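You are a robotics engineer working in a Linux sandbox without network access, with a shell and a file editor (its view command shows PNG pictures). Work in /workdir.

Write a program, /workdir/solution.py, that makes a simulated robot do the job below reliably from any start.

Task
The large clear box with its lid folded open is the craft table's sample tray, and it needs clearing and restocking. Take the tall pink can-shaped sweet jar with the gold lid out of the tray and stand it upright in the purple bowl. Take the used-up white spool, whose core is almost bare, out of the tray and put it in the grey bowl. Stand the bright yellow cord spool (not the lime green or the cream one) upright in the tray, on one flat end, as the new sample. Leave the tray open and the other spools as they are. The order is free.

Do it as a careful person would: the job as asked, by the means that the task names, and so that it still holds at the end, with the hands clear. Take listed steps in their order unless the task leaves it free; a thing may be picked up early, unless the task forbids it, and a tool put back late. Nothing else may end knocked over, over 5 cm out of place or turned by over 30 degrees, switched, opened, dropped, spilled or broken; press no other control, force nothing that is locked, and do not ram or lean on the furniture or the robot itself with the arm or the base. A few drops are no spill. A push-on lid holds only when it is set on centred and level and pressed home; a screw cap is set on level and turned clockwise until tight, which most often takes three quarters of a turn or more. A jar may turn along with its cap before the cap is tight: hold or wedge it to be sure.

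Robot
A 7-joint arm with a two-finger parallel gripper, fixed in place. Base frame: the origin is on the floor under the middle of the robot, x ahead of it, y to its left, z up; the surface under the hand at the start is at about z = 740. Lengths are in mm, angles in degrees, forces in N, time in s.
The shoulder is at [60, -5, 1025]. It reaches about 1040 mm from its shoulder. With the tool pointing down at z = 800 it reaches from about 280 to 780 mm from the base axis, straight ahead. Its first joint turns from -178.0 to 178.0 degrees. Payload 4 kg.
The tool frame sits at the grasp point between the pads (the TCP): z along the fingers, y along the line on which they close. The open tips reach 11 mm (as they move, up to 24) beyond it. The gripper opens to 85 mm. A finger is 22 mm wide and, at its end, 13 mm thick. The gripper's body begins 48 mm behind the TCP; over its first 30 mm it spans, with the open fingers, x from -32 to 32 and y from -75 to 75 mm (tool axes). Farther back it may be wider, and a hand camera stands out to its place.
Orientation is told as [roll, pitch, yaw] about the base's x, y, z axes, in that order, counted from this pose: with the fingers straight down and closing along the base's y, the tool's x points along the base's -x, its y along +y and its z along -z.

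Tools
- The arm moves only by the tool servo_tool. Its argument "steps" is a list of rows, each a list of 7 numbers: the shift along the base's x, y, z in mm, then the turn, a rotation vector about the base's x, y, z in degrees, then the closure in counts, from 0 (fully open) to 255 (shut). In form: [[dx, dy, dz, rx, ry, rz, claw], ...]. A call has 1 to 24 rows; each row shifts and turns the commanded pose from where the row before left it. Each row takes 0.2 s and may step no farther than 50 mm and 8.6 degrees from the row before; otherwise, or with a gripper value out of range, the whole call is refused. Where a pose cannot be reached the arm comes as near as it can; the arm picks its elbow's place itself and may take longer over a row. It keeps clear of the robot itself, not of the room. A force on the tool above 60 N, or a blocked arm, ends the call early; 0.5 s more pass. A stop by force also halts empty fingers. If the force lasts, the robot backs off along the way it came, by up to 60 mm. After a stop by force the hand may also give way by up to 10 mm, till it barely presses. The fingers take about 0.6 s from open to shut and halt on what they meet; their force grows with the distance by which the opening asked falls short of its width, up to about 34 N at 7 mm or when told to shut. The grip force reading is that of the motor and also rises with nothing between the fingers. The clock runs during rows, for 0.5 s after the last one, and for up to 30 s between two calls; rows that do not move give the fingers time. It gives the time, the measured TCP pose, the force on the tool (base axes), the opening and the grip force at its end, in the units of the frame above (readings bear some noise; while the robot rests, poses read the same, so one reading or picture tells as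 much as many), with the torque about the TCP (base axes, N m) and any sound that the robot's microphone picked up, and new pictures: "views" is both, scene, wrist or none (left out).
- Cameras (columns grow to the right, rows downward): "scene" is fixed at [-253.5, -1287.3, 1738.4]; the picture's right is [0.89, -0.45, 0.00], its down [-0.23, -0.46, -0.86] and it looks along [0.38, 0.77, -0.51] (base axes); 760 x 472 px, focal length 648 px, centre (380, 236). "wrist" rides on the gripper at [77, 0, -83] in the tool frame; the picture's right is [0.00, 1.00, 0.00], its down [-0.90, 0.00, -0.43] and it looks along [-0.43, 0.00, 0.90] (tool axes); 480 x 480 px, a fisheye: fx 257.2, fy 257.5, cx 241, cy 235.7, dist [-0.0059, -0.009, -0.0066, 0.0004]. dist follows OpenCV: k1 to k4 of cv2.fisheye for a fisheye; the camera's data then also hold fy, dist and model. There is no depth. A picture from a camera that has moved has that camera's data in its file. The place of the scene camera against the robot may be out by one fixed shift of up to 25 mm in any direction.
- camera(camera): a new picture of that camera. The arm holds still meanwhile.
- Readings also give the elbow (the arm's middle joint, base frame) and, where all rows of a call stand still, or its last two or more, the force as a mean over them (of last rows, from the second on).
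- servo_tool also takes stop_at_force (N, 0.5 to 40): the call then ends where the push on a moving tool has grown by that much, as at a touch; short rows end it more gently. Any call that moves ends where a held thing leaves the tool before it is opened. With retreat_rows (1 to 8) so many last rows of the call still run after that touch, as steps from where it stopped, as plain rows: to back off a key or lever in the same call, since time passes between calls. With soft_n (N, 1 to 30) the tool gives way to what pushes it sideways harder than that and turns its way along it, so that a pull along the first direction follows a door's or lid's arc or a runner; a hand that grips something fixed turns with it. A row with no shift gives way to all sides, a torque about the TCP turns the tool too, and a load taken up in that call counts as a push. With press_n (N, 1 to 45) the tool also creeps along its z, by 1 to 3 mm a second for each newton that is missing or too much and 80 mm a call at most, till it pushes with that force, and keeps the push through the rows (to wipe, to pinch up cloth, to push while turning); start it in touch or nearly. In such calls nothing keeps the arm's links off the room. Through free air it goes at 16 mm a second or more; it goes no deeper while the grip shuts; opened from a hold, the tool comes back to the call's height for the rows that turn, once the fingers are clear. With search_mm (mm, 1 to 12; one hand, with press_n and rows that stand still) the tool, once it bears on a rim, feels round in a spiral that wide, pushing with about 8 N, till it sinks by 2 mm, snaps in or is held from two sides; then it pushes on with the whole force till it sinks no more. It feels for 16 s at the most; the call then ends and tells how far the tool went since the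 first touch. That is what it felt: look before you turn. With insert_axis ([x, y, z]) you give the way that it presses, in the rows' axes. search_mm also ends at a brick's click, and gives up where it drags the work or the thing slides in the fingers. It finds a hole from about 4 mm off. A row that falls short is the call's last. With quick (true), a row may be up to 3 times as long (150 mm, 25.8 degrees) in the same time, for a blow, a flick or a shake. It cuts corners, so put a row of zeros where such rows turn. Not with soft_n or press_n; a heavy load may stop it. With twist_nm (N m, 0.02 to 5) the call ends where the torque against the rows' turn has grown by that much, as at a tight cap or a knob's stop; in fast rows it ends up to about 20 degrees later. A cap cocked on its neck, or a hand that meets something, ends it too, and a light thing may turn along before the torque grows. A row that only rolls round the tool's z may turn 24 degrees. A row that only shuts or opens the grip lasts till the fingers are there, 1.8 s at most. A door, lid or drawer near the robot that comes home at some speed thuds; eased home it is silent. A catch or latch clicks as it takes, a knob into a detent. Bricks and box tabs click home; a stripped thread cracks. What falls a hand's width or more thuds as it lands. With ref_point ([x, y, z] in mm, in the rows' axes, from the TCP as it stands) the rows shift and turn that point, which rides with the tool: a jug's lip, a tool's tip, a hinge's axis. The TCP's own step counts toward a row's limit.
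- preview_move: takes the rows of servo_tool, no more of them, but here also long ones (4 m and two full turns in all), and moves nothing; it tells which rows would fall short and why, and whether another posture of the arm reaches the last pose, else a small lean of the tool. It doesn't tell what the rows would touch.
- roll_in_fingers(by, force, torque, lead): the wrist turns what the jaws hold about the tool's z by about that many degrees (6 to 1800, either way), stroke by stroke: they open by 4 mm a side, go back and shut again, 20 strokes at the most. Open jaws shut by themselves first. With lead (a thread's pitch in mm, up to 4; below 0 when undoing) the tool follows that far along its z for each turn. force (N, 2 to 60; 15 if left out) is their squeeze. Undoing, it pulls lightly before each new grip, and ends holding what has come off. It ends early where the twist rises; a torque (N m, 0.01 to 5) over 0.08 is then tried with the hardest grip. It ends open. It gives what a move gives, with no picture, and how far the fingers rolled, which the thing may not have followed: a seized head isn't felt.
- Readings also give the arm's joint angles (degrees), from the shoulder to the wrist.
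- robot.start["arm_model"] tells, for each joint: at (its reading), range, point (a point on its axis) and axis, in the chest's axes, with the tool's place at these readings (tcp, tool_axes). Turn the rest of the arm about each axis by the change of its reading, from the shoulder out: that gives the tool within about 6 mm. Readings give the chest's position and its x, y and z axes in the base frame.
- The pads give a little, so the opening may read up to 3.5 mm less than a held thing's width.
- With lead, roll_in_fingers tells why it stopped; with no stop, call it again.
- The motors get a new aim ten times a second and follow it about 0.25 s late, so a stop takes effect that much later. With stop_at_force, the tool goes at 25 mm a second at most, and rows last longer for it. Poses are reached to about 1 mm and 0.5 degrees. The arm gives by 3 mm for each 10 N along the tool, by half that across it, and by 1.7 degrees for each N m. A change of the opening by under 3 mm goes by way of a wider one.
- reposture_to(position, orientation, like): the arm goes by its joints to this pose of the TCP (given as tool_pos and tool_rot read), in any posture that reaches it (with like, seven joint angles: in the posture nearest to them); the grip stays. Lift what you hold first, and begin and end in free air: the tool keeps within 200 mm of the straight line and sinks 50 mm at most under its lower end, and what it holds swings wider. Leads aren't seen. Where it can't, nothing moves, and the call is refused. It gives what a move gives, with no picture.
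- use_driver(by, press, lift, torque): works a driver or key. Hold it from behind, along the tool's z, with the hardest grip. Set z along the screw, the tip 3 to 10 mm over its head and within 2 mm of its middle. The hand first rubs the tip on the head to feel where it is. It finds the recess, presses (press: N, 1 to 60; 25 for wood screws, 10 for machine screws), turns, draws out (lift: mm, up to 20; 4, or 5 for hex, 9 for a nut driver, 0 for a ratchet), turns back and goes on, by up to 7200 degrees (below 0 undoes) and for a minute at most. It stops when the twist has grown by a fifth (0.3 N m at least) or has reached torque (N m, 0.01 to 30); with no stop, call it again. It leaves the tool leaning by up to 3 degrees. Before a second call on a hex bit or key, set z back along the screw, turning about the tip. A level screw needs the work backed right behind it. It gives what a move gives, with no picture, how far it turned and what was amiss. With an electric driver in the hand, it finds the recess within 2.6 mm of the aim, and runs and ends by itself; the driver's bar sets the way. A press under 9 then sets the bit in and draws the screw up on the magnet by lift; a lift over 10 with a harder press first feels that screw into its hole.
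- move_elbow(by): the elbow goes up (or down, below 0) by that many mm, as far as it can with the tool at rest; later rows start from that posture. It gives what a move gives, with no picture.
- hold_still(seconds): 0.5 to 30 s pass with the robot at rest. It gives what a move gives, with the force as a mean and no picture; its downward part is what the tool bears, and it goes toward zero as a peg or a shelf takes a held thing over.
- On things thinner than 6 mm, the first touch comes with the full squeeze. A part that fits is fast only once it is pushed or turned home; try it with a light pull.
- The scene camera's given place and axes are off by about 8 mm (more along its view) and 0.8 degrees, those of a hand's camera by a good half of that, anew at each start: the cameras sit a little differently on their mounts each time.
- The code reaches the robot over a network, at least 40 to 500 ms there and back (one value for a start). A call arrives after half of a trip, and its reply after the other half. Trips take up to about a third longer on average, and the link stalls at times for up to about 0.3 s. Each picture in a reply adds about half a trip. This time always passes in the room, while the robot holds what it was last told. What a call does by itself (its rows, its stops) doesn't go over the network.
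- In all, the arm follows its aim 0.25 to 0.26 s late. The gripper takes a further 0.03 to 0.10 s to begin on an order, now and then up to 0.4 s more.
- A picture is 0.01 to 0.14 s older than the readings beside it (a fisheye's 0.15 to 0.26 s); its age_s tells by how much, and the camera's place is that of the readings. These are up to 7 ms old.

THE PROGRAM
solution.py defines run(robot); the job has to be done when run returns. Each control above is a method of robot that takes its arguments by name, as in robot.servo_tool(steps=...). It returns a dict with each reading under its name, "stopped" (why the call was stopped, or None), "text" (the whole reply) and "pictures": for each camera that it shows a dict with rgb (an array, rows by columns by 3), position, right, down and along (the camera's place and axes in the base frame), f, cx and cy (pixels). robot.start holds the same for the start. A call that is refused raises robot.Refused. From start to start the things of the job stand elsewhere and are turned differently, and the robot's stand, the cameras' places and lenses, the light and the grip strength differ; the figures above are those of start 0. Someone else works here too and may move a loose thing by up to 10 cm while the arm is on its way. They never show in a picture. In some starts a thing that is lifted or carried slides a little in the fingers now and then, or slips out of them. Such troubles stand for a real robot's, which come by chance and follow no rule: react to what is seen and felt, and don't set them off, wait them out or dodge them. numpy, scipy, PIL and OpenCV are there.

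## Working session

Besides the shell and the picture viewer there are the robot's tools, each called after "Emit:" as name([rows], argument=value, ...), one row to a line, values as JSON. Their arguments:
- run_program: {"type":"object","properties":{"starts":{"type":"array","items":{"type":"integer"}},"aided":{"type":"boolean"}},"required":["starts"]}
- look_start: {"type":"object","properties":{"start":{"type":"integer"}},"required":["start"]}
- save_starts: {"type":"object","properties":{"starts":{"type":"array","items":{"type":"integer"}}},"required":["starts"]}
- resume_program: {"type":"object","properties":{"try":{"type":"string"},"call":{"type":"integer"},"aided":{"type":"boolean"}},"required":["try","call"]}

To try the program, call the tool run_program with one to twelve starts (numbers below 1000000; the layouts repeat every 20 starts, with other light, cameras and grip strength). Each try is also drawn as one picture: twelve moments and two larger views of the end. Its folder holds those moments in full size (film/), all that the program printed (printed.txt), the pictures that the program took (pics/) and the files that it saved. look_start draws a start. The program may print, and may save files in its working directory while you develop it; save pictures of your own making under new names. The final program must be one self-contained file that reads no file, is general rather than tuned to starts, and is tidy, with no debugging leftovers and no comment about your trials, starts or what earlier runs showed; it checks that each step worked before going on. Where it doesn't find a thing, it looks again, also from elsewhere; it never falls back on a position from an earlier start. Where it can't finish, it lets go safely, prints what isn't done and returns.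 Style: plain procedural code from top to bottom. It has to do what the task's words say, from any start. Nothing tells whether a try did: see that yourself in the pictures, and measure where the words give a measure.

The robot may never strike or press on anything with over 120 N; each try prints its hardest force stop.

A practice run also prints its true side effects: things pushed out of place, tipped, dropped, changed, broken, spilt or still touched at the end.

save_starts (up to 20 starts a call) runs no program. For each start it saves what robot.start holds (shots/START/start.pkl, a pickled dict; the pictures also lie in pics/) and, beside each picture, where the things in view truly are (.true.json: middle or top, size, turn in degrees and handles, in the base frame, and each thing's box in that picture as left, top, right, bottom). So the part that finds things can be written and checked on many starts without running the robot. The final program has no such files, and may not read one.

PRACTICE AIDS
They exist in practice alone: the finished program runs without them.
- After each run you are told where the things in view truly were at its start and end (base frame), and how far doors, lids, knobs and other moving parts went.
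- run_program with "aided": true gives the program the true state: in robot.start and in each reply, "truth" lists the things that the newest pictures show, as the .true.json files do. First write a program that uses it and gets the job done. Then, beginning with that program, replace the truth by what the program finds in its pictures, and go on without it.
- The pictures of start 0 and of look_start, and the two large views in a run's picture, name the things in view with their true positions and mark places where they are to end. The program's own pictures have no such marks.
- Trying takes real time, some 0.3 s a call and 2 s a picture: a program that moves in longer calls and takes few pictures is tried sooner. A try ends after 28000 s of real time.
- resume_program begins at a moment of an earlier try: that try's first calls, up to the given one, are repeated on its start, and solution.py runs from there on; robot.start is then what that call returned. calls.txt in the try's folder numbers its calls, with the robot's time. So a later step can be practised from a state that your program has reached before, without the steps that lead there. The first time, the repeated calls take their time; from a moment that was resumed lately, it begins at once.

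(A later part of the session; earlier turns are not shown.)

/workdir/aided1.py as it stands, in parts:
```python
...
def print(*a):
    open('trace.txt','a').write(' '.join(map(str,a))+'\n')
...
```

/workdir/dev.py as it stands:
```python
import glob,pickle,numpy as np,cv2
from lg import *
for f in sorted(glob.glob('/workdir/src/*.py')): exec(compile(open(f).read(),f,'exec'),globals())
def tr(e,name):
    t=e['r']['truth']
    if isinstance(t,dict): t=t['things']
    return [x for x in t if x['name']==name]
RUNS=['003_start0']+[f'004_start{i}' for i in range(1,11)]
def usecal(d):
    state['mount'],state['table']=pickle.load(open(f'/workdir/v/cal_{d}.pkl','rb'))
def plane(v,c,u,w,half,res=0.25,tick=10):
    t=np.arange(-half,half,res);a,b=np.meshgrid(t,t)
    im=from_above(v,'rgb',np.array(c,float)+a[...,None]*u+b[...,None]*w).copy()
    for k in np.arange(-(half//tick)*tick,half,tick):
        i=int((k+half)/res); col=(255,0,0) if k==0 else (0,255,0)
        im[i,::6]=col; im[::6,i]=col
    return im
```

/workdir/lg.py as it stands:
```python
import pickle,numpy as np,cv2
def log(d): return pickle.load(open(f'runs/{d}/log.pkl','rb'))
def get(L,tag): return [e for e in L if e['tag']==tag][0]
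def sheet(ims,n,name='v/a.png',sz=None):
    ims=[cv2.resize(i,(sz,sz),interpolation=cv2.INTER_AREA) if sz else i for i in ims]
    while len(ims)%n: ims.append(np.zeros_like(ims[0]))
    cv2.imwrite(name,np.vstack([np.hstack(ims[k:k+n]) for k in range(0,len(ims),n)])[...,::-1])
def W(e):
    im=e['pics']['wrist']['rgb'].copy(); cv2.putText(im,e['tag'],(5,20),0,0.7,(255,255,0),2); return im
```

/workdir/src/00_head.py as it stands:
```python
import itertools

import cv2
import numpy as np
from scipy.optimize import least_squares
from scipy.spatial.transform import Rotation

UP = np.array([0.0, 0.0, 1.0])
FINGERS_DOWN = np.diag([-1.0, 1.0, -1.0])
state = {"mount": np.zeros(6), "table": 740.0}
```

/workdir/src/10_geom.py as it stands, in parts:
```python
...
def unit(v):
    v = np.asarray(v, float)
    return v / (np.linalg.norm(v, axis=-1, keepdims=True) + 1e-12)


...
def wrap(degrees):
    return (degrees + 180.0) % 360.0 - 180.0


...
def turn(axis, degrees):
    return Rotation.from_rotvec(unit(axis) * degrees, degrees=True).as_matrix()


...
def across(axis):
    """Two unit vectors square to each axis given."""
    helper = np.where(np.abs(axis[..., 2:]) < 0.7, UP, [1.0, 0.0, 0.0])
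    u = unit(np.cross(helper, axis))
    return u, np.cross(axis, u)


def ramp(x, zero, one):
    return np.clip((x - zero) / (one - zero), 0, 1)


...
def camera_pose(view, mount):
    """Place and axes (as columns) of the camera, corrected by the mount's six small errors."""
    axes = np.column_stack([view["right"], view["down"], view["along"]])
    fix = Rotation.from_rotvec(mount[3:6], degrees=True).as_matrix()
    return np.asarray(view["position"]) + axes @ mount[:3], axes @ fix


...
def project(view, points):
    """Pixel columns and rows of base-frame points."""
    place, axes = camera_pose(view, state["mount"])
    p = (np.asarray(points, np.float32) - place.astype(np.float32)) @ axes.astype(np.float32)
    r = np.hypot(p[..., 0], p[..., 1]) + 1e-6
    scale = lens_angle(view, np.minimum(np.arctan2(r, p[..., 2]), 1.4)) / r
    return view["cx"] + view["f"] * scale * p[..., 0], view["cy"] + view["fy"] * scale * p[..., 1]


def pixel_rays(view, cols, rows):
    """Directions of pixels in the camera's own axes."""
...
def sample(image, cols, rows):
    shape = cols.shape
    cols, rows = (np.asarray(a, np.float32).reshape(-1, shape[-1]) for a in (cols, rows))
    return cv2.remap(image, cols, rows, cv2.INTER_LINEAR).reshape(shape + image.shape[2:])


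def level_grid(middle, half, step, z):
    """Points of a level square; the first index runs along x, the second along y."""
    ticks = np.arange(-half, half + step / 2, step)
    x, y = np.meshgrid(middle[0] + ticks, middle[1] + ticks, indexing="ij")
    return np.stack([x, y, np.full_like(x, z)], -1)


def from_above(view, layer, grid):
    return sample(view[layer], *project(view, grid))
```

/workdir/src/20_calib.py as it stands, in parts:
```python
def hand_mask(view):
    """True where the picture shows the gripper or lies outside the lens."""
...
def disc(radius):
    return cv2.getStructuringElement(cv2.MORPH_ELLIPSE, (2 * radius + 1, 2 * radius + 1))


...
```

View /workdir/v/a.png

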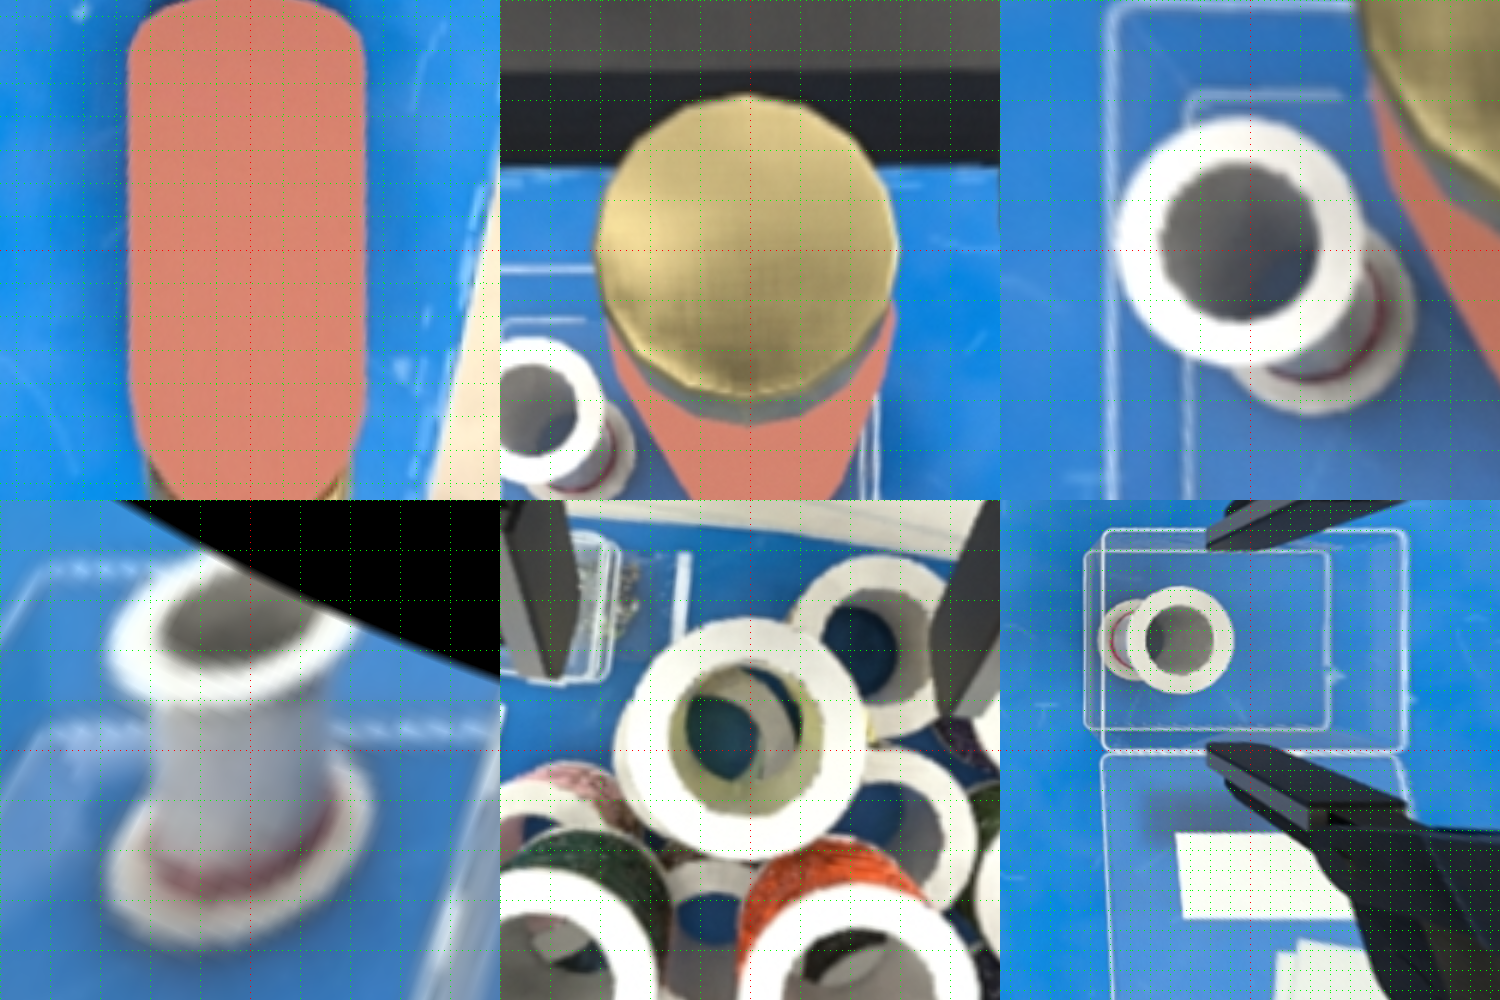

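```bash
cd /workdir; cat > src/05_things.py <<'E'
# Round things, as stacks of cylinders about their middle: (from, to, radius, side, ends).
# The last two name the colour layers that the side and the flat ends should show.
JAR = {"name": "sweet jar", "radius": 35.0, "length": 130.0, "bore": 0.0, "sign": "pink",
       "parts": [(-65, 44, 35, "pink", "pink"), (44, 52, 32.5, "pink", "pink"), (52, 65, 30, "brim", "gold")]}
USED = {"name": "used-up spool", "radius": 24.5, "length": 46.0, "bore": 15.7, "sign": "white",
        "parts": [(-23, -21, 24.5, "pale", "pale"), (-21, 21, 17.5, "pale", "pale"), (21, 23, 24.5, "pale", "white")]}
YELLOW = {"name": "yellow spool", "radius": 24.5, "length": 46.0, "bore": 15.7, "sign": "yellow",
          "parts": [(-23, -21, 24.5, "pale", "white"), (-21, 21, 24, "yellow", "yellow"), (21, 23, 24.5, "pale", "white")]}
PURPLE = {"name": "purple bowl", "radius": 69.0, "length": 51.0, "bore": 0.0, "sign": "purple",
          "parts": [(-25.5, -12, 53, "purple", "purple"), (-12, 5, 59, "purple", "purple"), (5, 21, 64, "purple", "purple"), (21, 25.5, 69, "purple", "purple")]}
GREY = {"name": "grey bowl", "radius": 69.0, "length": 61.0, "bore": 0.0, "sign": "grey",
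        "parts": [(-30.5, -14, 53, "grey", "grey"), (-14, 6, 59, "grey", "grey"), (6, 26, 64, "grey", "grey"), (26, 30.5, 69, "grey", "grey")]}
E
cat > src/30_cast.py <<'E'
def cast(thing, place, rays, centres, axes, grow=0.0):
    """What each ray meets of the thing, for many poses at once: 0 for nothing, 1 for the bore,
    then two numbers for each part (its side, its ends)."""
    offset = (place - centres).astype(np.float32)
    axes = axes.astype(np.float32)
    height = (offset * axes).sum(-1, keepdims=True)
    climb = axes @ rays.T
    climb[np.abs(climb) < 1e-4] = 1e-4
    per_climb = 1 / climb
    flat = np.maximum(1 - climb * climb, 1e-6)
    nearest = (height * climb - offset @ rays.T) / flat
    miss = (offset * offset).sum(-1, keepdims=True) - height * height - flat * nearest * nearest
    depth = np.full(climb.shape, np.inf, np.float32)
    label = np.zeros(climb.shape, np.uint8)
    for i, (low, high, radius, _, _) in enumerate(thing["parts"]):
        chord = np.sqrt(np.maximum(np.float32((radius + grow) ** 2) - miss, 0) / flat)
        a, b = (np.float32(low - grow) - height) * per_climb, (np.float32(high + grow) - height) * per_climb
        by_side, by_end = nearest - chord, np.minimum(a, b)
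        enter = np.maximum(by_side, by_end)
        hit = (enter < np.minimum(nearest + chord, np.maximum(a, b))) & (enter < depth)
        np.copyto(depth, enter, where=hit)
        np.copyto(label, np.uint8(2 + 2 * i) + (by_end > by_side), where=hit)
    if thing["bore"]:
        label[(label > 0) & (miss + flat * (depth - nearest) ** 2 < thing["bore"] ** 2)] = 1
    return label
E
cat > t_col.py <<'E'
from dev import *
from collections import defaultdict
np.seterr(all='ignore')
A=defaultdict(list)
NAMES={'sealed fruit drop jar':(JAR,['v1','v2','jar_look','jar_pre','jar_up']),'used-up cord spool':(USED,['v1','used_look','used_up']),'cord spool':(YELLOW,['y_far','y_look','y_pre','end']),'kit bowl':(PURPLE,['v4']),'slop bowl':(GREY,['v2','used_over'])}
for d in RUNS:
    L=log(d);usecal(d)
    for n,(th,tags) in NAMES.items():
        for tag in tags:
            e=get(L,tag);v=e['pics']['wrist'];T=tr(e,n)
            if not T or T[0]['tilt']>2: continue
            if d[-2:] in('t5','t7') and tag[0] in 'uye' and tag not in('used_look',): continue
            rows,cols=np.indices((480,480));pl,ax=camera_pose(v,state['mount'])
            rays=(pixel_rays(v,cols.ravel()*1.,rows.ravel()*1.)@ax.T).astype(np.float32)
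            lab=cast(th,pl,rays,np.array([T[0]['centre']]),UP[None])[0].reshape(480,480)
            lab[rays.reshape(480,480,3)@(np.array(T[0]['centre'])-pl)<0]=0
            hsv=cv2.cvtColor(cv2.GaussianBlur(v['rgb'],(0,0),.8).astype(np.float32)/255,cv2.COLOR_RGB2HSV)
            hsv[...,0]=(hsv[...,0]+30)%360-30
            hm=hand_mask(v)
            for k in np.unique(lab)[1:]:
                m=(cv2.erode((lab==k).astype(np.uint8),disc(2))>0)&~hm
                if m.sum()>15: A[(th['name'],k,d)].append(hsv[m])
keys=sorted({k[:2] for k in A})
for k in keys:
    P=np.array([np.percentile(np.concatenate(A[k+(d,)]),[10,50,90],axis=0) for d in RUNS if k+(d,) in A])
    print(k[0],k[1],' | '.join(f"{'HSV'[c]} lo {P[:,0,c].min():.2f} med {P[:,1,c].min():.2f}..{P[:,1,c].max():.2f} hi {P[:,2,c].max():.2f}" for c in range(3)))
for nm,p in [('lime',[880,133,760]),('cream',[838,201,760]),('table',[520,-130,740]),('wood',[690,10,755]),('orange',[912,188,815])]:
    o=[]
    for d in RUNS:
        L=log(d);usecal(d);dy=tr(L[0],'card box')[0]['centre'][1]-60
        v=get(L,'v3')['pics']['wrist']
        g=level_grid(np.array(p)+[0,dy,0],3,1,p[2])
        o.append(np.median(cv2.cvtColor(from_above(v,'rgb',g).astype(np.float32)/255,cv2.COLOR_RGB2HSV).reshape(-1,3),0))
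    print(nm,np.min(o,0).round(2),np.max(o,0).round(2))
E
python3 t_col.py
```

```text
grey bowl 9 H lo 0.00 med 40.00..216.00 hi 270.00 | S lo 0.01 med 0.02..0.07 hi 0.11 | V lo 0.26 med 0.42..0.63 hi 0.82
purple bowl 9 H lo 265.49 med 266.67..275.33 hi 276.86 | S lo 0.33 med 0.43..0.50 hi 0.59 | V lo 0.48 med 0.58..0.89 hi 1.00
sweet jar 2 H lo 8.67 med 10.55..14.68 hi 15.32 | S lo 0.44 med 0.45..0.50 hi 0.50 | V lo 0.62 med 0.73..0.93 hi 0.98
sweet jar 3 H lo 9.58 med 10.11..14.84 hi 15.48 | S lo 0.44 med 0.45..0.50 hi 0.50 | V lo 0.73 med 0.73..0.93 hi 0.93
sweet jar 4 H lo 10.00 med 10.11..14.84 hi 15.32 | S lo 0.45 med 0.45..0.50 hi 0.50 | V lo 0.74 med 0.74..0.85 hi 0.86
sweet jar 5 H lo 5.81 med 8.63..14.12 hi 14.81 | S lo 0.26 med 0.35..0.49 hi 0.49 | V lo 0.63 med 0.69..0.88 hi 0.92
sweet jar 6 H lo 0.00 med 55.71..120.00 hi 210.00 | S lo 0.03 med 0.06..0.10 hi 0.22 | V lo 0.38 med 0.41..0.51 hi 0.59
sweet jar 7 H lo 41.74 med 42.74..48.62 hi 51.89 | S lo 0.26 med 0.34..0.40 hi 0.42 | V lo 0.50 med 0.59..0.84 hi 1.00
used-up spool 1 H lo 0.00 med 34.29..220.00 hi 280.00 | S lo 0.01 med 0.03..0.12 hi 0.25 | V lo 0.24 med 0.30..0.41 hi 0.53
used-up spool 3 H lo -18.00 med 0.00..120.00 hi 258.00 | S lo 0.01 med 0.01..0.11 hi 0.12 | V lo 0.51 med 0.60..0.82 hi 0.88
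used-up spool 4 H lo -25.81 med -10.60..294.00 hi 324.12 | S lo 0.04 med 0.08..0.13 hi 0.17 | V lo 0.37 med 0.41..0.55 hi 0.60
used-up spool 7 H lo 0.00 med 0.00..96.00 hi 204.00 | S lo 0.00 med 0.00..0.08 hi 0.09 | V lo 0.80 med 0.84..1.00 hi 1.00
yellow spool 1 H lo 37.50 med 48.84..69.60 hi 210.70 | S lo 0.07 med 0.23..0.27 hi 0.61 | V lo 0.21 med 0.44..0.61 hi 0.76
yellow spool 4 H lo 48.62 med 49.55..53.57 hi 54.55 | S lo 0.47 med 0.68..0.73 hi 0.76 | V lo 0.70 med 0.77..0.95 hi 0.99
yellow spool 7 H lo 0.00 med 0.00..135.00 hi 220.00 | S lo 0.00 med 0.00..0.05 hi 0.09 | V lo 0.76 med 0.88..1.00 hi 1.00
lime [66.43  0.41  0.61] [96.25  0.77  0.95]
cream [36.    0.3   0.67] [42.    0.38  0.96]
table [32.73  0.06  0.3 ] [213.21   0.82   0.97]
wood [35.41  0.23  0.55] [45.76  0.4   0.96]
orange [1.091e+01 1.000e-02 6.000e-01] [60.    0.55  1.  ]
```

```bash
cd /workdir; head -16 runs/004_start5/trace.txt | cut -c1-75; head -16 runs/004_start2/trace.txt | cut -c1-75; python3 - <<'E'
from dev import *
for d in RUNS[:6]:
    L=log(d)
    o=[]
    for e in L[1:]:
        r=e['r'];v=e['pics']['wrist']
        R=Rotation.from_euler('xyz',r['tool_rot'],degrees=True).as_matrix()@FINGERS_DOWN
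        o.append(np.r_[R.T@(v['position']-np.array(r['tool_pos'])),np.degrees(R.T@v['along'])])
    print(d,np.mean(o,0).round(2),np.std(o,0).round(2))
E
```

```text
start [468.0, -171.4, 1036.3] [0.0, -0.1, 0.0] [   8.   22.   45.   86.  -1
repo [479.9, 0.2, 1079.7] [0.0, 10.0, -179.8] [ 1.  8.  1. 93. -0. 70.  1.]
v1 [480.0, 0.2, 1079.8] [0.0, 10.0, 179.6] [ 1.  8.  1. 93. -0. 70.  0.] F 
v2 [479.2, -119.8, 1031.8] [-0.2, -0.1, 100.1] [ -4.  18.  17.  88.  -6.  7
v3 [561.4, 100.0, 1021.1] [0.2, 35.1, -179.8] [ 17.  10.   0. 112.  23.  26
v4 [478.3, 261.5, 1028.0] [0.1, 0.0, -90.2] [ 14.  29. -30.  75.  14.  79. 
jar_look [320.8, 91.7, 947.4] [-0.3, 0.1, 179.8] [  6.   4. -13. 123.   1. 
jar_pre [316.3, 91.9, 900.8] [0.1, -0.2, -179.8] [  8.   9. -13. 129.   3. 
jar_down [321.7, 96.1, 841.2] [0.1, -0.2, -179.8] [ 11.  18. -11. 133.   7.
jar_grip [322.4, 95.9, 842.1] [0.1, 0.0, -179.8] [ 11.  18. -11. 133.   7. 
jar_lift [321.2, 93.7, 917.4] [0.1, 0.2, 179.8] [  8.   7. -13. 126.   2.  
jar_over [391.7, 381.6, 919.3] [-0.2, 0.2, -179.8] [ 39.  34. -16.  85.  10
jar_low [386.2, 386.9, 861.4] [-0.1, -0.3, 179.7] [ 40.  39. -16.  89.  12.
jar_touch [387.4, 384.3, 844.3] [0.0, -0.3, 179.7] [ 40.  40. -15.  90.  12
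jar_open [387.4, 384.4, 844.2] [0.0, -0.3, -179.8] [ 40.  40. -15.  90.  12
jar_up [390.1, 384.8, 953.1] [0.0, 0.1, 179.7] [ 40.  32. -16.  81.   9.  6
start [280.9, 250.3, 1113.9] [0.0, 0.0, 0.0] [ 46.   3.  -3.  91.   0.  86.
repo [480.0, 0.1, 1080.5] [0.1, 9.8, -179.9] [ 1.  8.  2. 92. -0. 70.  0.] 
v1 [480.2, -0.2, 1080.1] [-0.2, 10.5, -179.9] [ 1.  8.  2. 93. -1. 69.  1.]
v2 [479.7, -118.9, 1029.0] [0.2, -0.3, 99.6] [ -4.  19.  18.  87.  -6.  75.
v3 [561.0, 98.0, 1020.6] [0.3, 34.8, -179.6] [ 17.  10.   0. 112.  22.  26.
v4 [478.3, 260.3, 1029.8] [-0.1, 0.2, -90.1] [ 14.  29. -30.  75.  14.  80.
jar_look [321.1, 94.3, 951.5] [-0.1, 0.1, 179.7] [  7.   4. -14. 122.   1. 
jar_pre [319.2, 92.7, 897.8] [0.0, -0.2, -179.7] [  8.  10. -13. 129.   3. 
jar_down [319.6, 92.4, 842.5] [0.0, -0.3, -179.7] [ 10.  18. -12. 133.   7.
jar_grip [319.4, 92.2, 842.8] [0.0, -0.1, -180.0] [ 10.  18. -12. 134.   7.
jar_lift [322.7, 93.5, 917.2] [0.2, 0.3, -180.0] [  8.   7. -13. 126.   3. 
jar_over [392.4, 457.2, 919.1] [-0.2, -0.1, 180.0] [ 46.  42. -15.  71.  10
jar_low [391.6, 450.5, 859.3] [-0.3, 0.0, 179.9] [ 46.  44. -14.  77.  11. 
jar_touch [392.8, 452.3, 849.3] [0.2, -0.2, -180.0] [ 46.  46. -14.  77.  1
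jar_open [391.9, 451.8, 849.1] [0.2, -0.2, -180.0] [ 46.  46. -14.  77.  11
jar_up [394.4, 454.4, 950.0] [-0.1, -0.1, -180.0] [ 46.  40. -14.  68.  10.
003_start0 [ 7.714e+01  2.000e-02 -8.410e+01 -2.463e+01  1.000e-02  5.173e+01] [0.29 0.13 0.2  0.03 0.03 0.01]
004_start1 [ 7.712e+01  5.000e-02 -8.398e+01 -2.467e+01 -1.000e-02  5.171e+01] [0.29 0.16 0.18 0.03 0.03 0.01]
004_start2 [ 7.716e+01 -1.000e-02 -8.415e+01 -2.470e+01  0.000e+00  5.170e+01] [0.34 0.15 0.19 0.03 0.06 0.02]
004_start3 [ 7.708e+01  3.000e-02 -8.395e+01 -2.465e+01  6.000e-02  5.172e+01] [0.23 0.11 0.17 0.07 0.06 0.03]
004_start4 [ 7.718e+01  3.000e-02 -8.410e+01 -2.467e+01  0.000e+00  5.171e+01] [0.28 0.18 0.23 0.03 0.05 0.02]
004_start5 [ 7.720e+01 -3.000e-02 -8.424e+01 -2.464e+01 -1.000e-02  5.172e+01] [0.38 0.17 0.24 0.03 0.03 0.01]
```

```bash
cd /workdir; cat > src/05_things.py <<'E'
# Round things as stacks of cylinders about their middle: (from, to, radius, side, ends).
# "side" and "ends" name the colour layers that these faces show; "sign" is the layer searched for.
JAR = {"name": "sweet jar", "radius": 35.0, "length": 130.0, "bore": 0.0, "sign": "pink",
       "parts": [(-65, 44, 35, "pink", "pink"), (44, 52, 32.5, "pink", "pink"), (52, 65, 30, "brim", "gold")]}
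USED = {"name": "used-up spool", "radius": 24.5, "length": 46.0, "bore": 15.7, "sign": "white",
        "parts": [(-23, -21, 24.5, "pale", "pale"), (-21, 21, 17.5, "pale", "pale"),
                  (21, 23, 24.5, "pale", "white")]}
YELLOW = {"name": "yellow spool", "radius": 24.5, "length": 46.0, "bore": 15.7, "sign": "yellow",
          "parts": [(-23, -21, 24.5, "pale", "pale"), (-21, 21, 24, "yellow", "yellow"),
                    (21, 23, 24.5, "pale", "white")]}
PURPLE = {"name": "purple bowl", "radius": 69.0, "length": 51.0, "bore": 0.0, "sign": "purple",
          "parts": [(-25.5, 0, 56, "purple", "purple"), (0, 21, 63, "purple", "purple"),
                    (21, 25.5, 69, "purple", "purple")]}
GREY = {"name": "grey bowl", "radius": 69.0, "length": 61.0, "bore": 0.0, "sign": "grey",
        "parts": [(-30.5, 0, 56, "grey", "grey"), (0, 26, 63, "grey", "grey"), (26, 30.5, 69, "grey", "grey")]}
E
cat > src/25_layers.py <<'E'
def band(x, a, b, c, d):
    return np.minimum(ramp(x, a, b), ramp(x, d, c))


def read_view(picture):
    """Adds to a picture the colour layers (0 to 1) that the search works on."""
    view = dict(picture)
    rgb = cv2.GaussianBlur(view["rgb"].astype(np.float32) / 255, (0, 0), 0.7)
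    hue, sat, value = cv2.split(cv2.cvtColor(rgb, cv2.COLOR_RGB2HSV))
    red = rgb[..., 0]
    brightest = cv2.GaussianBlur(cv2.dilate(rgb.min(-1), disc(22)), (0, 0), 5)
    lit = ramp(value, 0.15, 0.27)
    view["seen"] = (~hand_mask(view)).astype(np.float32)
    view["blue"] = band(hue, 190, 200, 225, 235) * ramp(sat, 0.4, 0.55) * lit
    view["pink"] = band(hue, 0, 6, 19, 25) * band(sat, 0.27, 0.38, 0.58, 0.68) * ramp(value, 0.35, 0.5)
    view["yellow"] = band(hue, 41, 46, 58, 63) * ramp(sat, 0.42, 0.55) * ramp(value, 0.25, 0.4)
    view["purple"] = band(hue, 243, 258, 290, 305) * ramp(sat, 0.2, 0.3) * lit
    view["pale"] = ramp(sat, 0.48, 0.28) * lit * (1 - view["pink"])
    view["grey"] = ramp(sat, 0.4, 0.2) * lit * ramp(value, 0.97, 0.87)
    view["white"] = ramp(sat, 0.42, 0.2) * ramp(red / (brightest + 1e-3), 0.62, 0.88) * ramp(red, 0.45, 0.6)
    view["bore"] = 1 - view["white"]
    view["gold"] = np.maximum(band(hue, 26, 36, 62, 80) * band(sat, 0.06, 0.14, 0.55, 0.65) * lit,
                              ramp(rgb.min(-1), 0.8, 0.9) * ramp(red, 0.95, 0.99))
    view["brim"] = (1 - view["pink"]) * (1 - view["blue"]) * (1 - view["purple"])
    return view
E
cat > src/30_cast.py <<'E'
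# ---------------------------------------------------------------- finding round things

def cast(thing, place, rays, centres, axes):
    """What each ray meets, for many poses of the thing at once: 0 for nothing, 1 for the halo
    just beside the thing, 2 for its bore, then two numbers for each part (its side, its ends)."""
    offset, axes = (place - centres).astype(np.float32), axes.astype(np.float32)
    height = (offset * axes).sum(-1, keepdims=True)
    climb = axes @ rays.T
    climb[np.abs(climb) < 1e-4] = 1e-4
    flat = np.maximum(1 - climb * climb, 1e-6)
    nearest = (height * climb - offset @ rays.T) / flat
    miss = (offset * offset).sum(-1, keepdims=True) - height * height - flat * nearest * nearest

    def meet(low, high, radius):
        chord = np.sqrt(np.maximum(np.float32(radius * radius) - miss, 0) / flat)
        a, b = (np.float32(low) - height) / climb, (np.float32(high) - height) / climb
        by_side, by_end = nearest - chord, np.minimum(a, b)
        enter = np.maximum(by_side, by_end)
        return enter < np.minimum(nearest + chord, np.maximum(a, b)), enter, by_end > by_side

    end = thing["length"] / 2 + HALO
    label = meet(-end, end, thing["radius"] + HALO)[0].astype(np.uint8)
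    depth = np.full(climb.shape, np.inf, np.float32)
    for i, part in enumerate(thing["parts"]):
        hit, enter, on_end = meet(*part[:3])
        hit &= enter < depth
        np.copyto(depth, enter, where=hit)
        np.copyto(label, np.uint8(3 + 2 * i) + on_end, where=hit)
    if thing["bore"]:
        label[miss + flat * (depth - nearest) ** 2 < thing["bore"] ** 2] = 2
    return label


def face_layers(thing):
    return ["bore"] + [name for part in thing["parts"] for name in part[3:]]


def evidence(thing, view, centre, slack, count):
    """About count rays around a place, and how well each one's colour suits each face of the thing."""
    place, axes = camera_pose(view, state["mount"])
    sight = centre - place
    size = np.hypot(thing["radius"], thing["length"] / 2) + HALO + slack
    cone = np.arcsin(min(size / np.linalg.norm(sight), 0.9))
    k = np.arange(count) + 0.5
    off, around = cone * np.sqrt(k / count), k * 2.399963
    u, v = across(unit(sight))
    rays = (np.cos(off)[:, None] * unit(sight)
            + np.sin(off)[:, None] * (np.cos(around)[:, None] * u + np.sin(around)[:, None] * v))
    cols, rows = project(view, place + 300 * rays)
    seen = sample(view["seen"], cols, rows)
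    if thing in (PURPLE, GREY):
        seen *= 1 - sample(view["cover"], cols, rows)
    colour = {name: sample(view[name], cols, rows) for name in {thing["sign"], *face_layers(thing)}}
    table = [0 * seen, 0.3 * (1 - 2 * colour[thing["sign"]])] + [2 * colour[n] - 1 for n in face_layers(thing)]
    return place, rays.astype(np.float32), np.array(table) * seen, seen


def overlap(thing, proofs, centres, axes):
    """The share of rays that speak for each pose, less the share that speak against it."""
    total = np.zeros(len(centres))
    for place, rays, table, _ in proofs:
        columns, batch = np.arange(len(rays)), max(1, 40000 // len(rays))
        for i in range(0, len(centres), batch):
            label = cast(thing, place, rays, centres[i:i + batch], axes[i:i + batch])
            total[i:i + batch] += table[label, columns].mean(1)
    return total


def match(thing, views, centre, axis):
    """How well a pose suits the pictures, from -1 to 1; the worst kind of face counts most."""
    names = np.array(["", "halo"] + face_layers(thing))
    agree, area = np.zeros(len(names)), np.zeros(len(names))
    whole = 1e-6
    for view in views:
        place, rays, table, seen = evidence(thing, view, centre, 0, 3000)
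        label = cast(thing, place, rays, centre[None], axis[None])[0]
        agree += np.bincount(label, table[label, np.arange(len(rays))], len(names))
        area += np.bincount(label, seen, len(names))
        whole += (label > 1).sum()
    if area[2:].sum() < 0.25 * whole:
        return -1.0
    agree[1] /= 0.3
    means = [agree[names == n].sum() / area[names == n].sum()
             for n in sorted(set(names[1:])) if area[names == n].sum() > 0.1 * area[2:].sum()]
    return 0.5 * (min(means) + np.mean(means))


def fit(thing, views, centre, axis, shifts, tilts=(), rays=2500, rounds=14, crowd=48):
    """The pose that suits the pictures best, searched along the given shifts (mm)
    and tilts (rotation vectors, degrees) by drawing poses about the best so far."""
    shifts, tilts = np.reshape(shifts, (-1, 3)), np.reshape(tilts, (-1, 3))
    slack = 1.5 * np.linalg.norm(shifts, axis=1).max()
    proofs = [evidence(thing, view, centre, slack, rays) for view in views]
    size = len(shifts) + len(tilts)
    mean, spread = np.zeros(size), np.eye(size)
    draw = np.random.default_rng(0)

    def poses(x):
        lean = Rotation.from_rotvec(x[:, len(shifts):] @ tilts, degrees=True)
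        return centre + x[:, :len(shifts)] @ shifts, lean.apply(np.array(axis, float))

    for _ in range(rounds):
        x = draw.multivariate_normal(mean, spread, crowd)
        best = x[np.argsort(-overlap(thing, proofs, *poses(x)))[:crowd // 5]]
        spread = 0.3 * spread + 0.7 * (best - mean).T @ (best - mean) / len(best)
        mean = best.mean(0)
    centres, axes = poses(mean[None])
    return centres[0], axes[0]


def blobs(thing, views, near, reach, z, count):
    """Places within reach of near where the pictures show a patch of the thing's colour and size."""
    step = 3.0
    grid = level_grid(near, reach + 2 * thing["radius"], step, z)
    size = thing["radius"] / step
    total, weight = 0.0, 0.3
    for view in views:
        seen = from_above(view, "seen", grid)
        colour = from_above(view, thing["sign"], grid) * seen
        inner, outer, there = (cv2.GaussianBlur(a, (0, 0), s * size)
                               for a, s in ((colour, 0.65), (colour, 1.5), (seen, 0.65)))
        total, weight = total + inner - outer, weight + there
    score = (total / weight * (np.linalg.norm(grid[..., :2] - near[:2], axis=-1) <= reach)).astype(np.float32)
    peaks = (score > 0.02) & (score == cv2.dilate(score, disc(int(0.8 * size))))
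    return grid[peaks][np.argsort(-score[peaks])[:count]]


def find_upright(thing, views, near, reach, free_height=False, count=4):
    """The best place for the thing standing near a place, at the height of that place or about it."""
    best = (-1.0, near)
    shifts = np.eye(3)[:3 if free_height else 2]
    for seed in [near, *blobs(thing, views, near, reach, near[2], count)]:
        centre, _ = fit(thing, views, seed, UP, shifts * 0.45 * thing["radius"], rays=1200, rounds=8)
        best = max(best, (match(thing, views, centre, UP), centre), key=lambda b: b[0])
    centre, _ = fit(thing, views, best[1], UP, shifts * 2.5, rays=6000, rounds=9)
    return {"centre": centre, "axis": UP, "match": match(thing, views, centre, UP)}
E
cat >> src/00_head.py <<'E'
HALO = 6.0
E
python3 - <<'E'
s=open('/workdir/src/25_layers.py').read()
s=s.replace('''    return view
''','''    view["cover"] = cv2.dilate(np.maximum(view["pink"], view["gold"] * ramp(sat, 0.2, 0.3)), disc(2))
    return view
''')
open('/workdir/src/25_layers.py','w').write(s)
E
cat > t_fit.py <<'E'
from dev import *
import time
np.seterr(all='ignore')
J,U,Y,PB,GB='sealed fruit drop jar','used-up cord spool','cord spool','kit bowl','slop bowl'
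CASES=[(JAR,J,['v1','v2'],1),(JAR,J,['jar_look','jar_pre'],1),(JAR,J,['jar_pre'],0),(USED,U,['v1'],0),(USED,U,['jar_look','used_look'],1),(USED,U,['used_look'],0),(USED,U,['used_up'],0),(YELLOW,Y,['v3','y_far'],1),(YELLOW,Y,['y_far','y_look'],1),(YELLOW,Y,['y_pre'],0),(PURPLE,PB,['v1','v4'],0),(PURPLE,PB,['jar_over'],0),(GREY,GB,['v1','v2'],0),(GREY,GB,['used_over'],0)]
LL={d:log(d) for d in RUNS}
rng=np.random.default_rng(1)
for th,n,tags,free in CASES:
    E=[];t=time.time()
    for d in RUNS:
        if d[-2:] in ('t3','10') and tags[-1][:2] not in ('v1','v2','v4') and tags[-1] not in('jar_pre',): continue
        if d[-2:] in ('t5','t7') and tags[-1] in('used_up','y_far','y_look','y_pre','used_over'): continue
        L=LL[d];usecal(d)
        T=tr(get(L,tags[-1]),n) or tr(L[0],n)
        c=np.array(T[0]['centre'])
        f=find_upright(th,[read_view(get(L,t)['pics']['wrist']) for t in tags],c+np.r_[rng.uniform(-50,50,2),0],110,free)
        E.append(np.r_[f['centre']-c,f['match']])
    E=np.array(E)
    print(th['name'],tags,'mean',E.mean(0).round(1),'max',np.abs(E[:,:3]).max(0).round(1),'match',E[:,3].min().round(2),E[:,3].max().round(2),'t',round((time.time()-t)/len(E),1))
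E
python3 t_fit.py
```

```text
sweet jar ['v1', 'v2'] mean [-3.4  1.5 -2.7  0.8] max [4.7 3.2 5.1] match 0.79 0.84 t 0.8
sweet jar ['jar_look', 'jar_pre'] mean [ 0.2 -0.6  0.   0.8] max [1.5 1.5 2.4] match 0.74 0.8 t 0.7
sweet jar ['jar_pre'] mean [ 0.1 -0.8  0.   0.8] max [0.7 1.5 0. ] match 0.78 0.84 t 0.4
used-up spool ['v1'] mean [-0.5 -0.2  0.   0.8] max [1.3 0.9 0. ] match 0.79 0.89 t 0.4
used-up spool ['jar_look', 'used_look'] mean [-0.  -0.5  0.9  0.9] max [0.9 0.9 1.8] match 0.87 0.91 t 0.9
used-up spool ['used_look'] mean [-0.2 -0.3  0.   0.9] max [1.2 0.7 0. ] match 0.88 0.93 t 0.4
used-up spool ['used_up'] mean [-0.2  0.5  0.   0.9] max [1.  2.5 0. ] match 0.82 0.92 t 0.4
yellow spool ['v3', 'y_far'] mean [-0.1  0.1  1.6  0.7] max [3.6 2.1 9.1] match 0.61 0.76 t 0.8
yellow spool ['y_far', 'y_look'] mean [-0.8 -0.1  2.7  0.6] max [2.1 1.3 4.4] match 0.57 0.66 t 0.7
yellow spool ['y_pre'] mean [-1.2  5.9  0.   0.6] max [39.1 34.8  0. ] match 0.37 0.93 t 0.3
purple bowl ['v1', 'v4'] mean [-0.9  1.3  0.   0.8] max [3.7 8.8 0. ] match 0.71 0.91 t 0.7
purple bowl ['jar_over'] mean [ 1.  -0.5  0.   0.9] max [2.4 1.1 0. ] match 0.81 0.96 t 0.4
grey bowl ['v1', 'v2'] mean [-2.5 -1.9  0.   0.8] max [14.1  7.3  0. ] match 0.42 0.92 t 0.7
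grey bowl ['used_over'] mean [-0.4 -1.   0.   0.6] max [0.8 2.1 0. ] match 0.42 0.65 t 0.4
```

```bash
cd /workdir; cat >> src/05_things.py <<'E'
# The tray in its own axes: x points from its middle to the hinge, beyond which the open lid lies.
TRAY = {"name": "tray", "half": np.array([54.5, 74.0]), "height": 36.0, "lid_rise": 26.0,
        "label_at": 113.0, "label_half": np.array([21.0, 42.0])}
E
python3 - <<'E'
s=open('/workdir/src/25_layers.py').read()
s=s.replace('''    return view
''','''    view["line"] = ramp(cv2.morphologyEx(red, cv2.MORPH_TOPHAT, disc(5)), 0.04, 0.4)
    return view
''')
open('/workdir/src/25_layers.py','w').write(s)
E
cat > src/35_tray.py <<'E'
# ---------------------------------------------------------------- finding the tray

def tray_axes(points, tray):
    """Level coordinates of points in the tray's own axes."""
    return ((points - tray["centre"]) @ turn(UP, tray["yaw"]))[..., :2]


def box_distance(xy, half):
    """Distance from the outline of a rectangle about the origin; below zero inside."""
    d = np.abs(xy) - half
    return np.linalg.norm(np.maximum(d, 0), axis=-1) + np.minimum(d.max(-1), 0)


def find_tray(views, near, reach):
    """The tray's middle and turn, from the bright outline of its rim and the label on its lid."""
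    z, step, span = state["table"] + TRAY["height"], 2.0, 170.0
    grid = level_grid(near, reach + span, step, z)
    seen = [from_above(view, "seen", grid) for view in views]
    line, white = (sum(from_above(view, layer, grid) * s for view, s in zip(views, seen)) / (sum(seen) + 0.05)
                   for layer in ("line", "white"))
    line = cv2.GaussianBlur(line, (0, 0), 1.2)
    patch = level_grid([0, 0], span, step, 0.0)
    best = (-np.inf, None, None)
    for yaw in range(0, 360, 4):
        xy = tray_axes(patch, {"centre": np.zeros(3), "yaw": yaw})
        rim = np.abs(box_distance(xy, TRAY["half"]))
        label = box_distance(xy - [TRAY["label_at"], 0], TRAY["label_half"])
        score = 0.0
        for image, on, off in ((2 * line, rim < 1.5, np.abs(rim - 9) < 3), (white, label < -3, np.abs(label - 14) < 7)):
            score += cv2.matchTemplate(image, (on / on.sum() - off / off.sum()).astype(np.float32), cv2.TM_CCORR)
        i, j = np.unravel_index(score.argmax(), score.shape)
        if score[i, j] > best[0]:
            best = (score[i, j], grid[i + len(patch) // 2, j + len(patch) // 2], yaw)

    along = np.linspace(-0.9, 0.9, 40)
    outline = np.concatenate([np.column_stack(side) for s in (-1, 1)
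                              for side in ((along, s + 0 * along), (s + 0 * along, along))]) * TRAY["half"]
    outline = np.column_stack([outline, 0 * outline[:, 0]])
    close = level_grid(best[1], 110, 1.0, z)
    seen = [from_above(view, "seen", close) for view in views]
    line = sum(from_above(view, "line", close) * s for view, s in zip(views, seen)) / (sum(seen) + 0.05)
    line = cv2.GaussianBlur(line, (0, 0), 1.2)
    shifts = level_grid([0, 0], 7, 0.5, 0.0).reshape(-1, 1, 3)
    fine = (-np.inf, None, None)
    for yaw in best[2] + np.arange(-5, 5.1, 0.5):
        points = outline @ turn(UP, yaw).T + shifts + 110
        score = sample(line, points[..., 1], points[..., 0]).mean(1)
        if score.max() > fine[0]:
            fine = (score.max(), best[1] + shifts[score.argmax(), 0], yaw)
    return {"centre": fine[1] - UP * TRAY["height"] / 2, "yaw": wrap(fine[2]), "match": best[0], "rim": fine[0]}
E
cat > t_tray.py <<'E'
from dev import *
import time
np.seterr(all='ignore')
LL={d:log(d) for d in RUNS}
rng=np.random.default_rng(1)
for tags,reach in ((['v1','v2'],400),(['v1'],400),(['jar_look'],130),(['used_look'],130),(['y_over'],130),(['end'],130),(['y_far'],130),(['v3'],-1)):
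    E=[];t=time.time()
    for d in RUNS:
        L=LL[d];usecal(d)
        T=(tr(get(L,tags[-1]),'card box') or tr(L[0],'card box'))[0]
        c=np.array(T['centre'])
        f=find_tray([read_view(get(L,t)['pics']['wrist']) for t in tags],c+np.r_[rng.uniform(-50,50,2),0]+(reach<0)*np.array([400,0,0]),reach if reach>0 else 300)
        E.append(np.r_[(f['centre']-c)[:2],wrap(f['yaw']-T['yaw']-90),f['match'],f['rim']])
    E=np.array(E)
    print(tags,'mean',E.mean(0).round(1),'max',np.abs(E[:,:3]).max(0).round(1),'match',E[:,3:].min(0).round(2),E[:,3:].max(0).round(2),'t',round((time.time()-t)/len(E),1))
E
python3 t_tray.py
```

```text
['v1', 'v2'] mean [ 1.5 -0.6 -0.3  1.2  0.3] max [1.9 1.5 1. ] match [1.08 0.25] [1.27 0.38] t 3.0
['v1'] mean [ 1.7 -0.  -0.3  1.1  0.3] max [2.8 1.  1.5] match [1.05 0.23] [1.24 0.39] t 2.5
['jar_look'] mean [ 1.6 -0.6  0.   1.4  0.4] max [2.7 1.8 0. ] match [1.3  0.32] [1.5  0.45] t 1.9
['used_look'] mean [ 0.5 -0.9 -0.   1.5  0.5] max [2.  1.7 0.5] match [1.35 0.35] [1.67 0.58] t 1.7
['y_over'] mean [1.1 5.9 0.  0.9 0.3] max [ 2.5 34.7  1. ] match [0.73 0.17] [1.11 0.42] t 1.6
['end'] mean [-1.   6.4 -2.8  1.1  0.4] max [14.4 68.3 31.5] match [0.69 0.16] [1.25 0.47] t 1.6
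['y_far'] mean [121.8  12.1  40.5   0.2   0. ] max [169.5 104.  175.5] match [0.04 0.  ] [0.55 0.06] t 1.7
['v3'] mean [ 2.447e+02 -4.240e+01 -1.428e+02  8.000e-01  1.000e-01] max [393.2 288.9 180. ] match [0.73 0.05] [0.87 0.08] t 1.6
```

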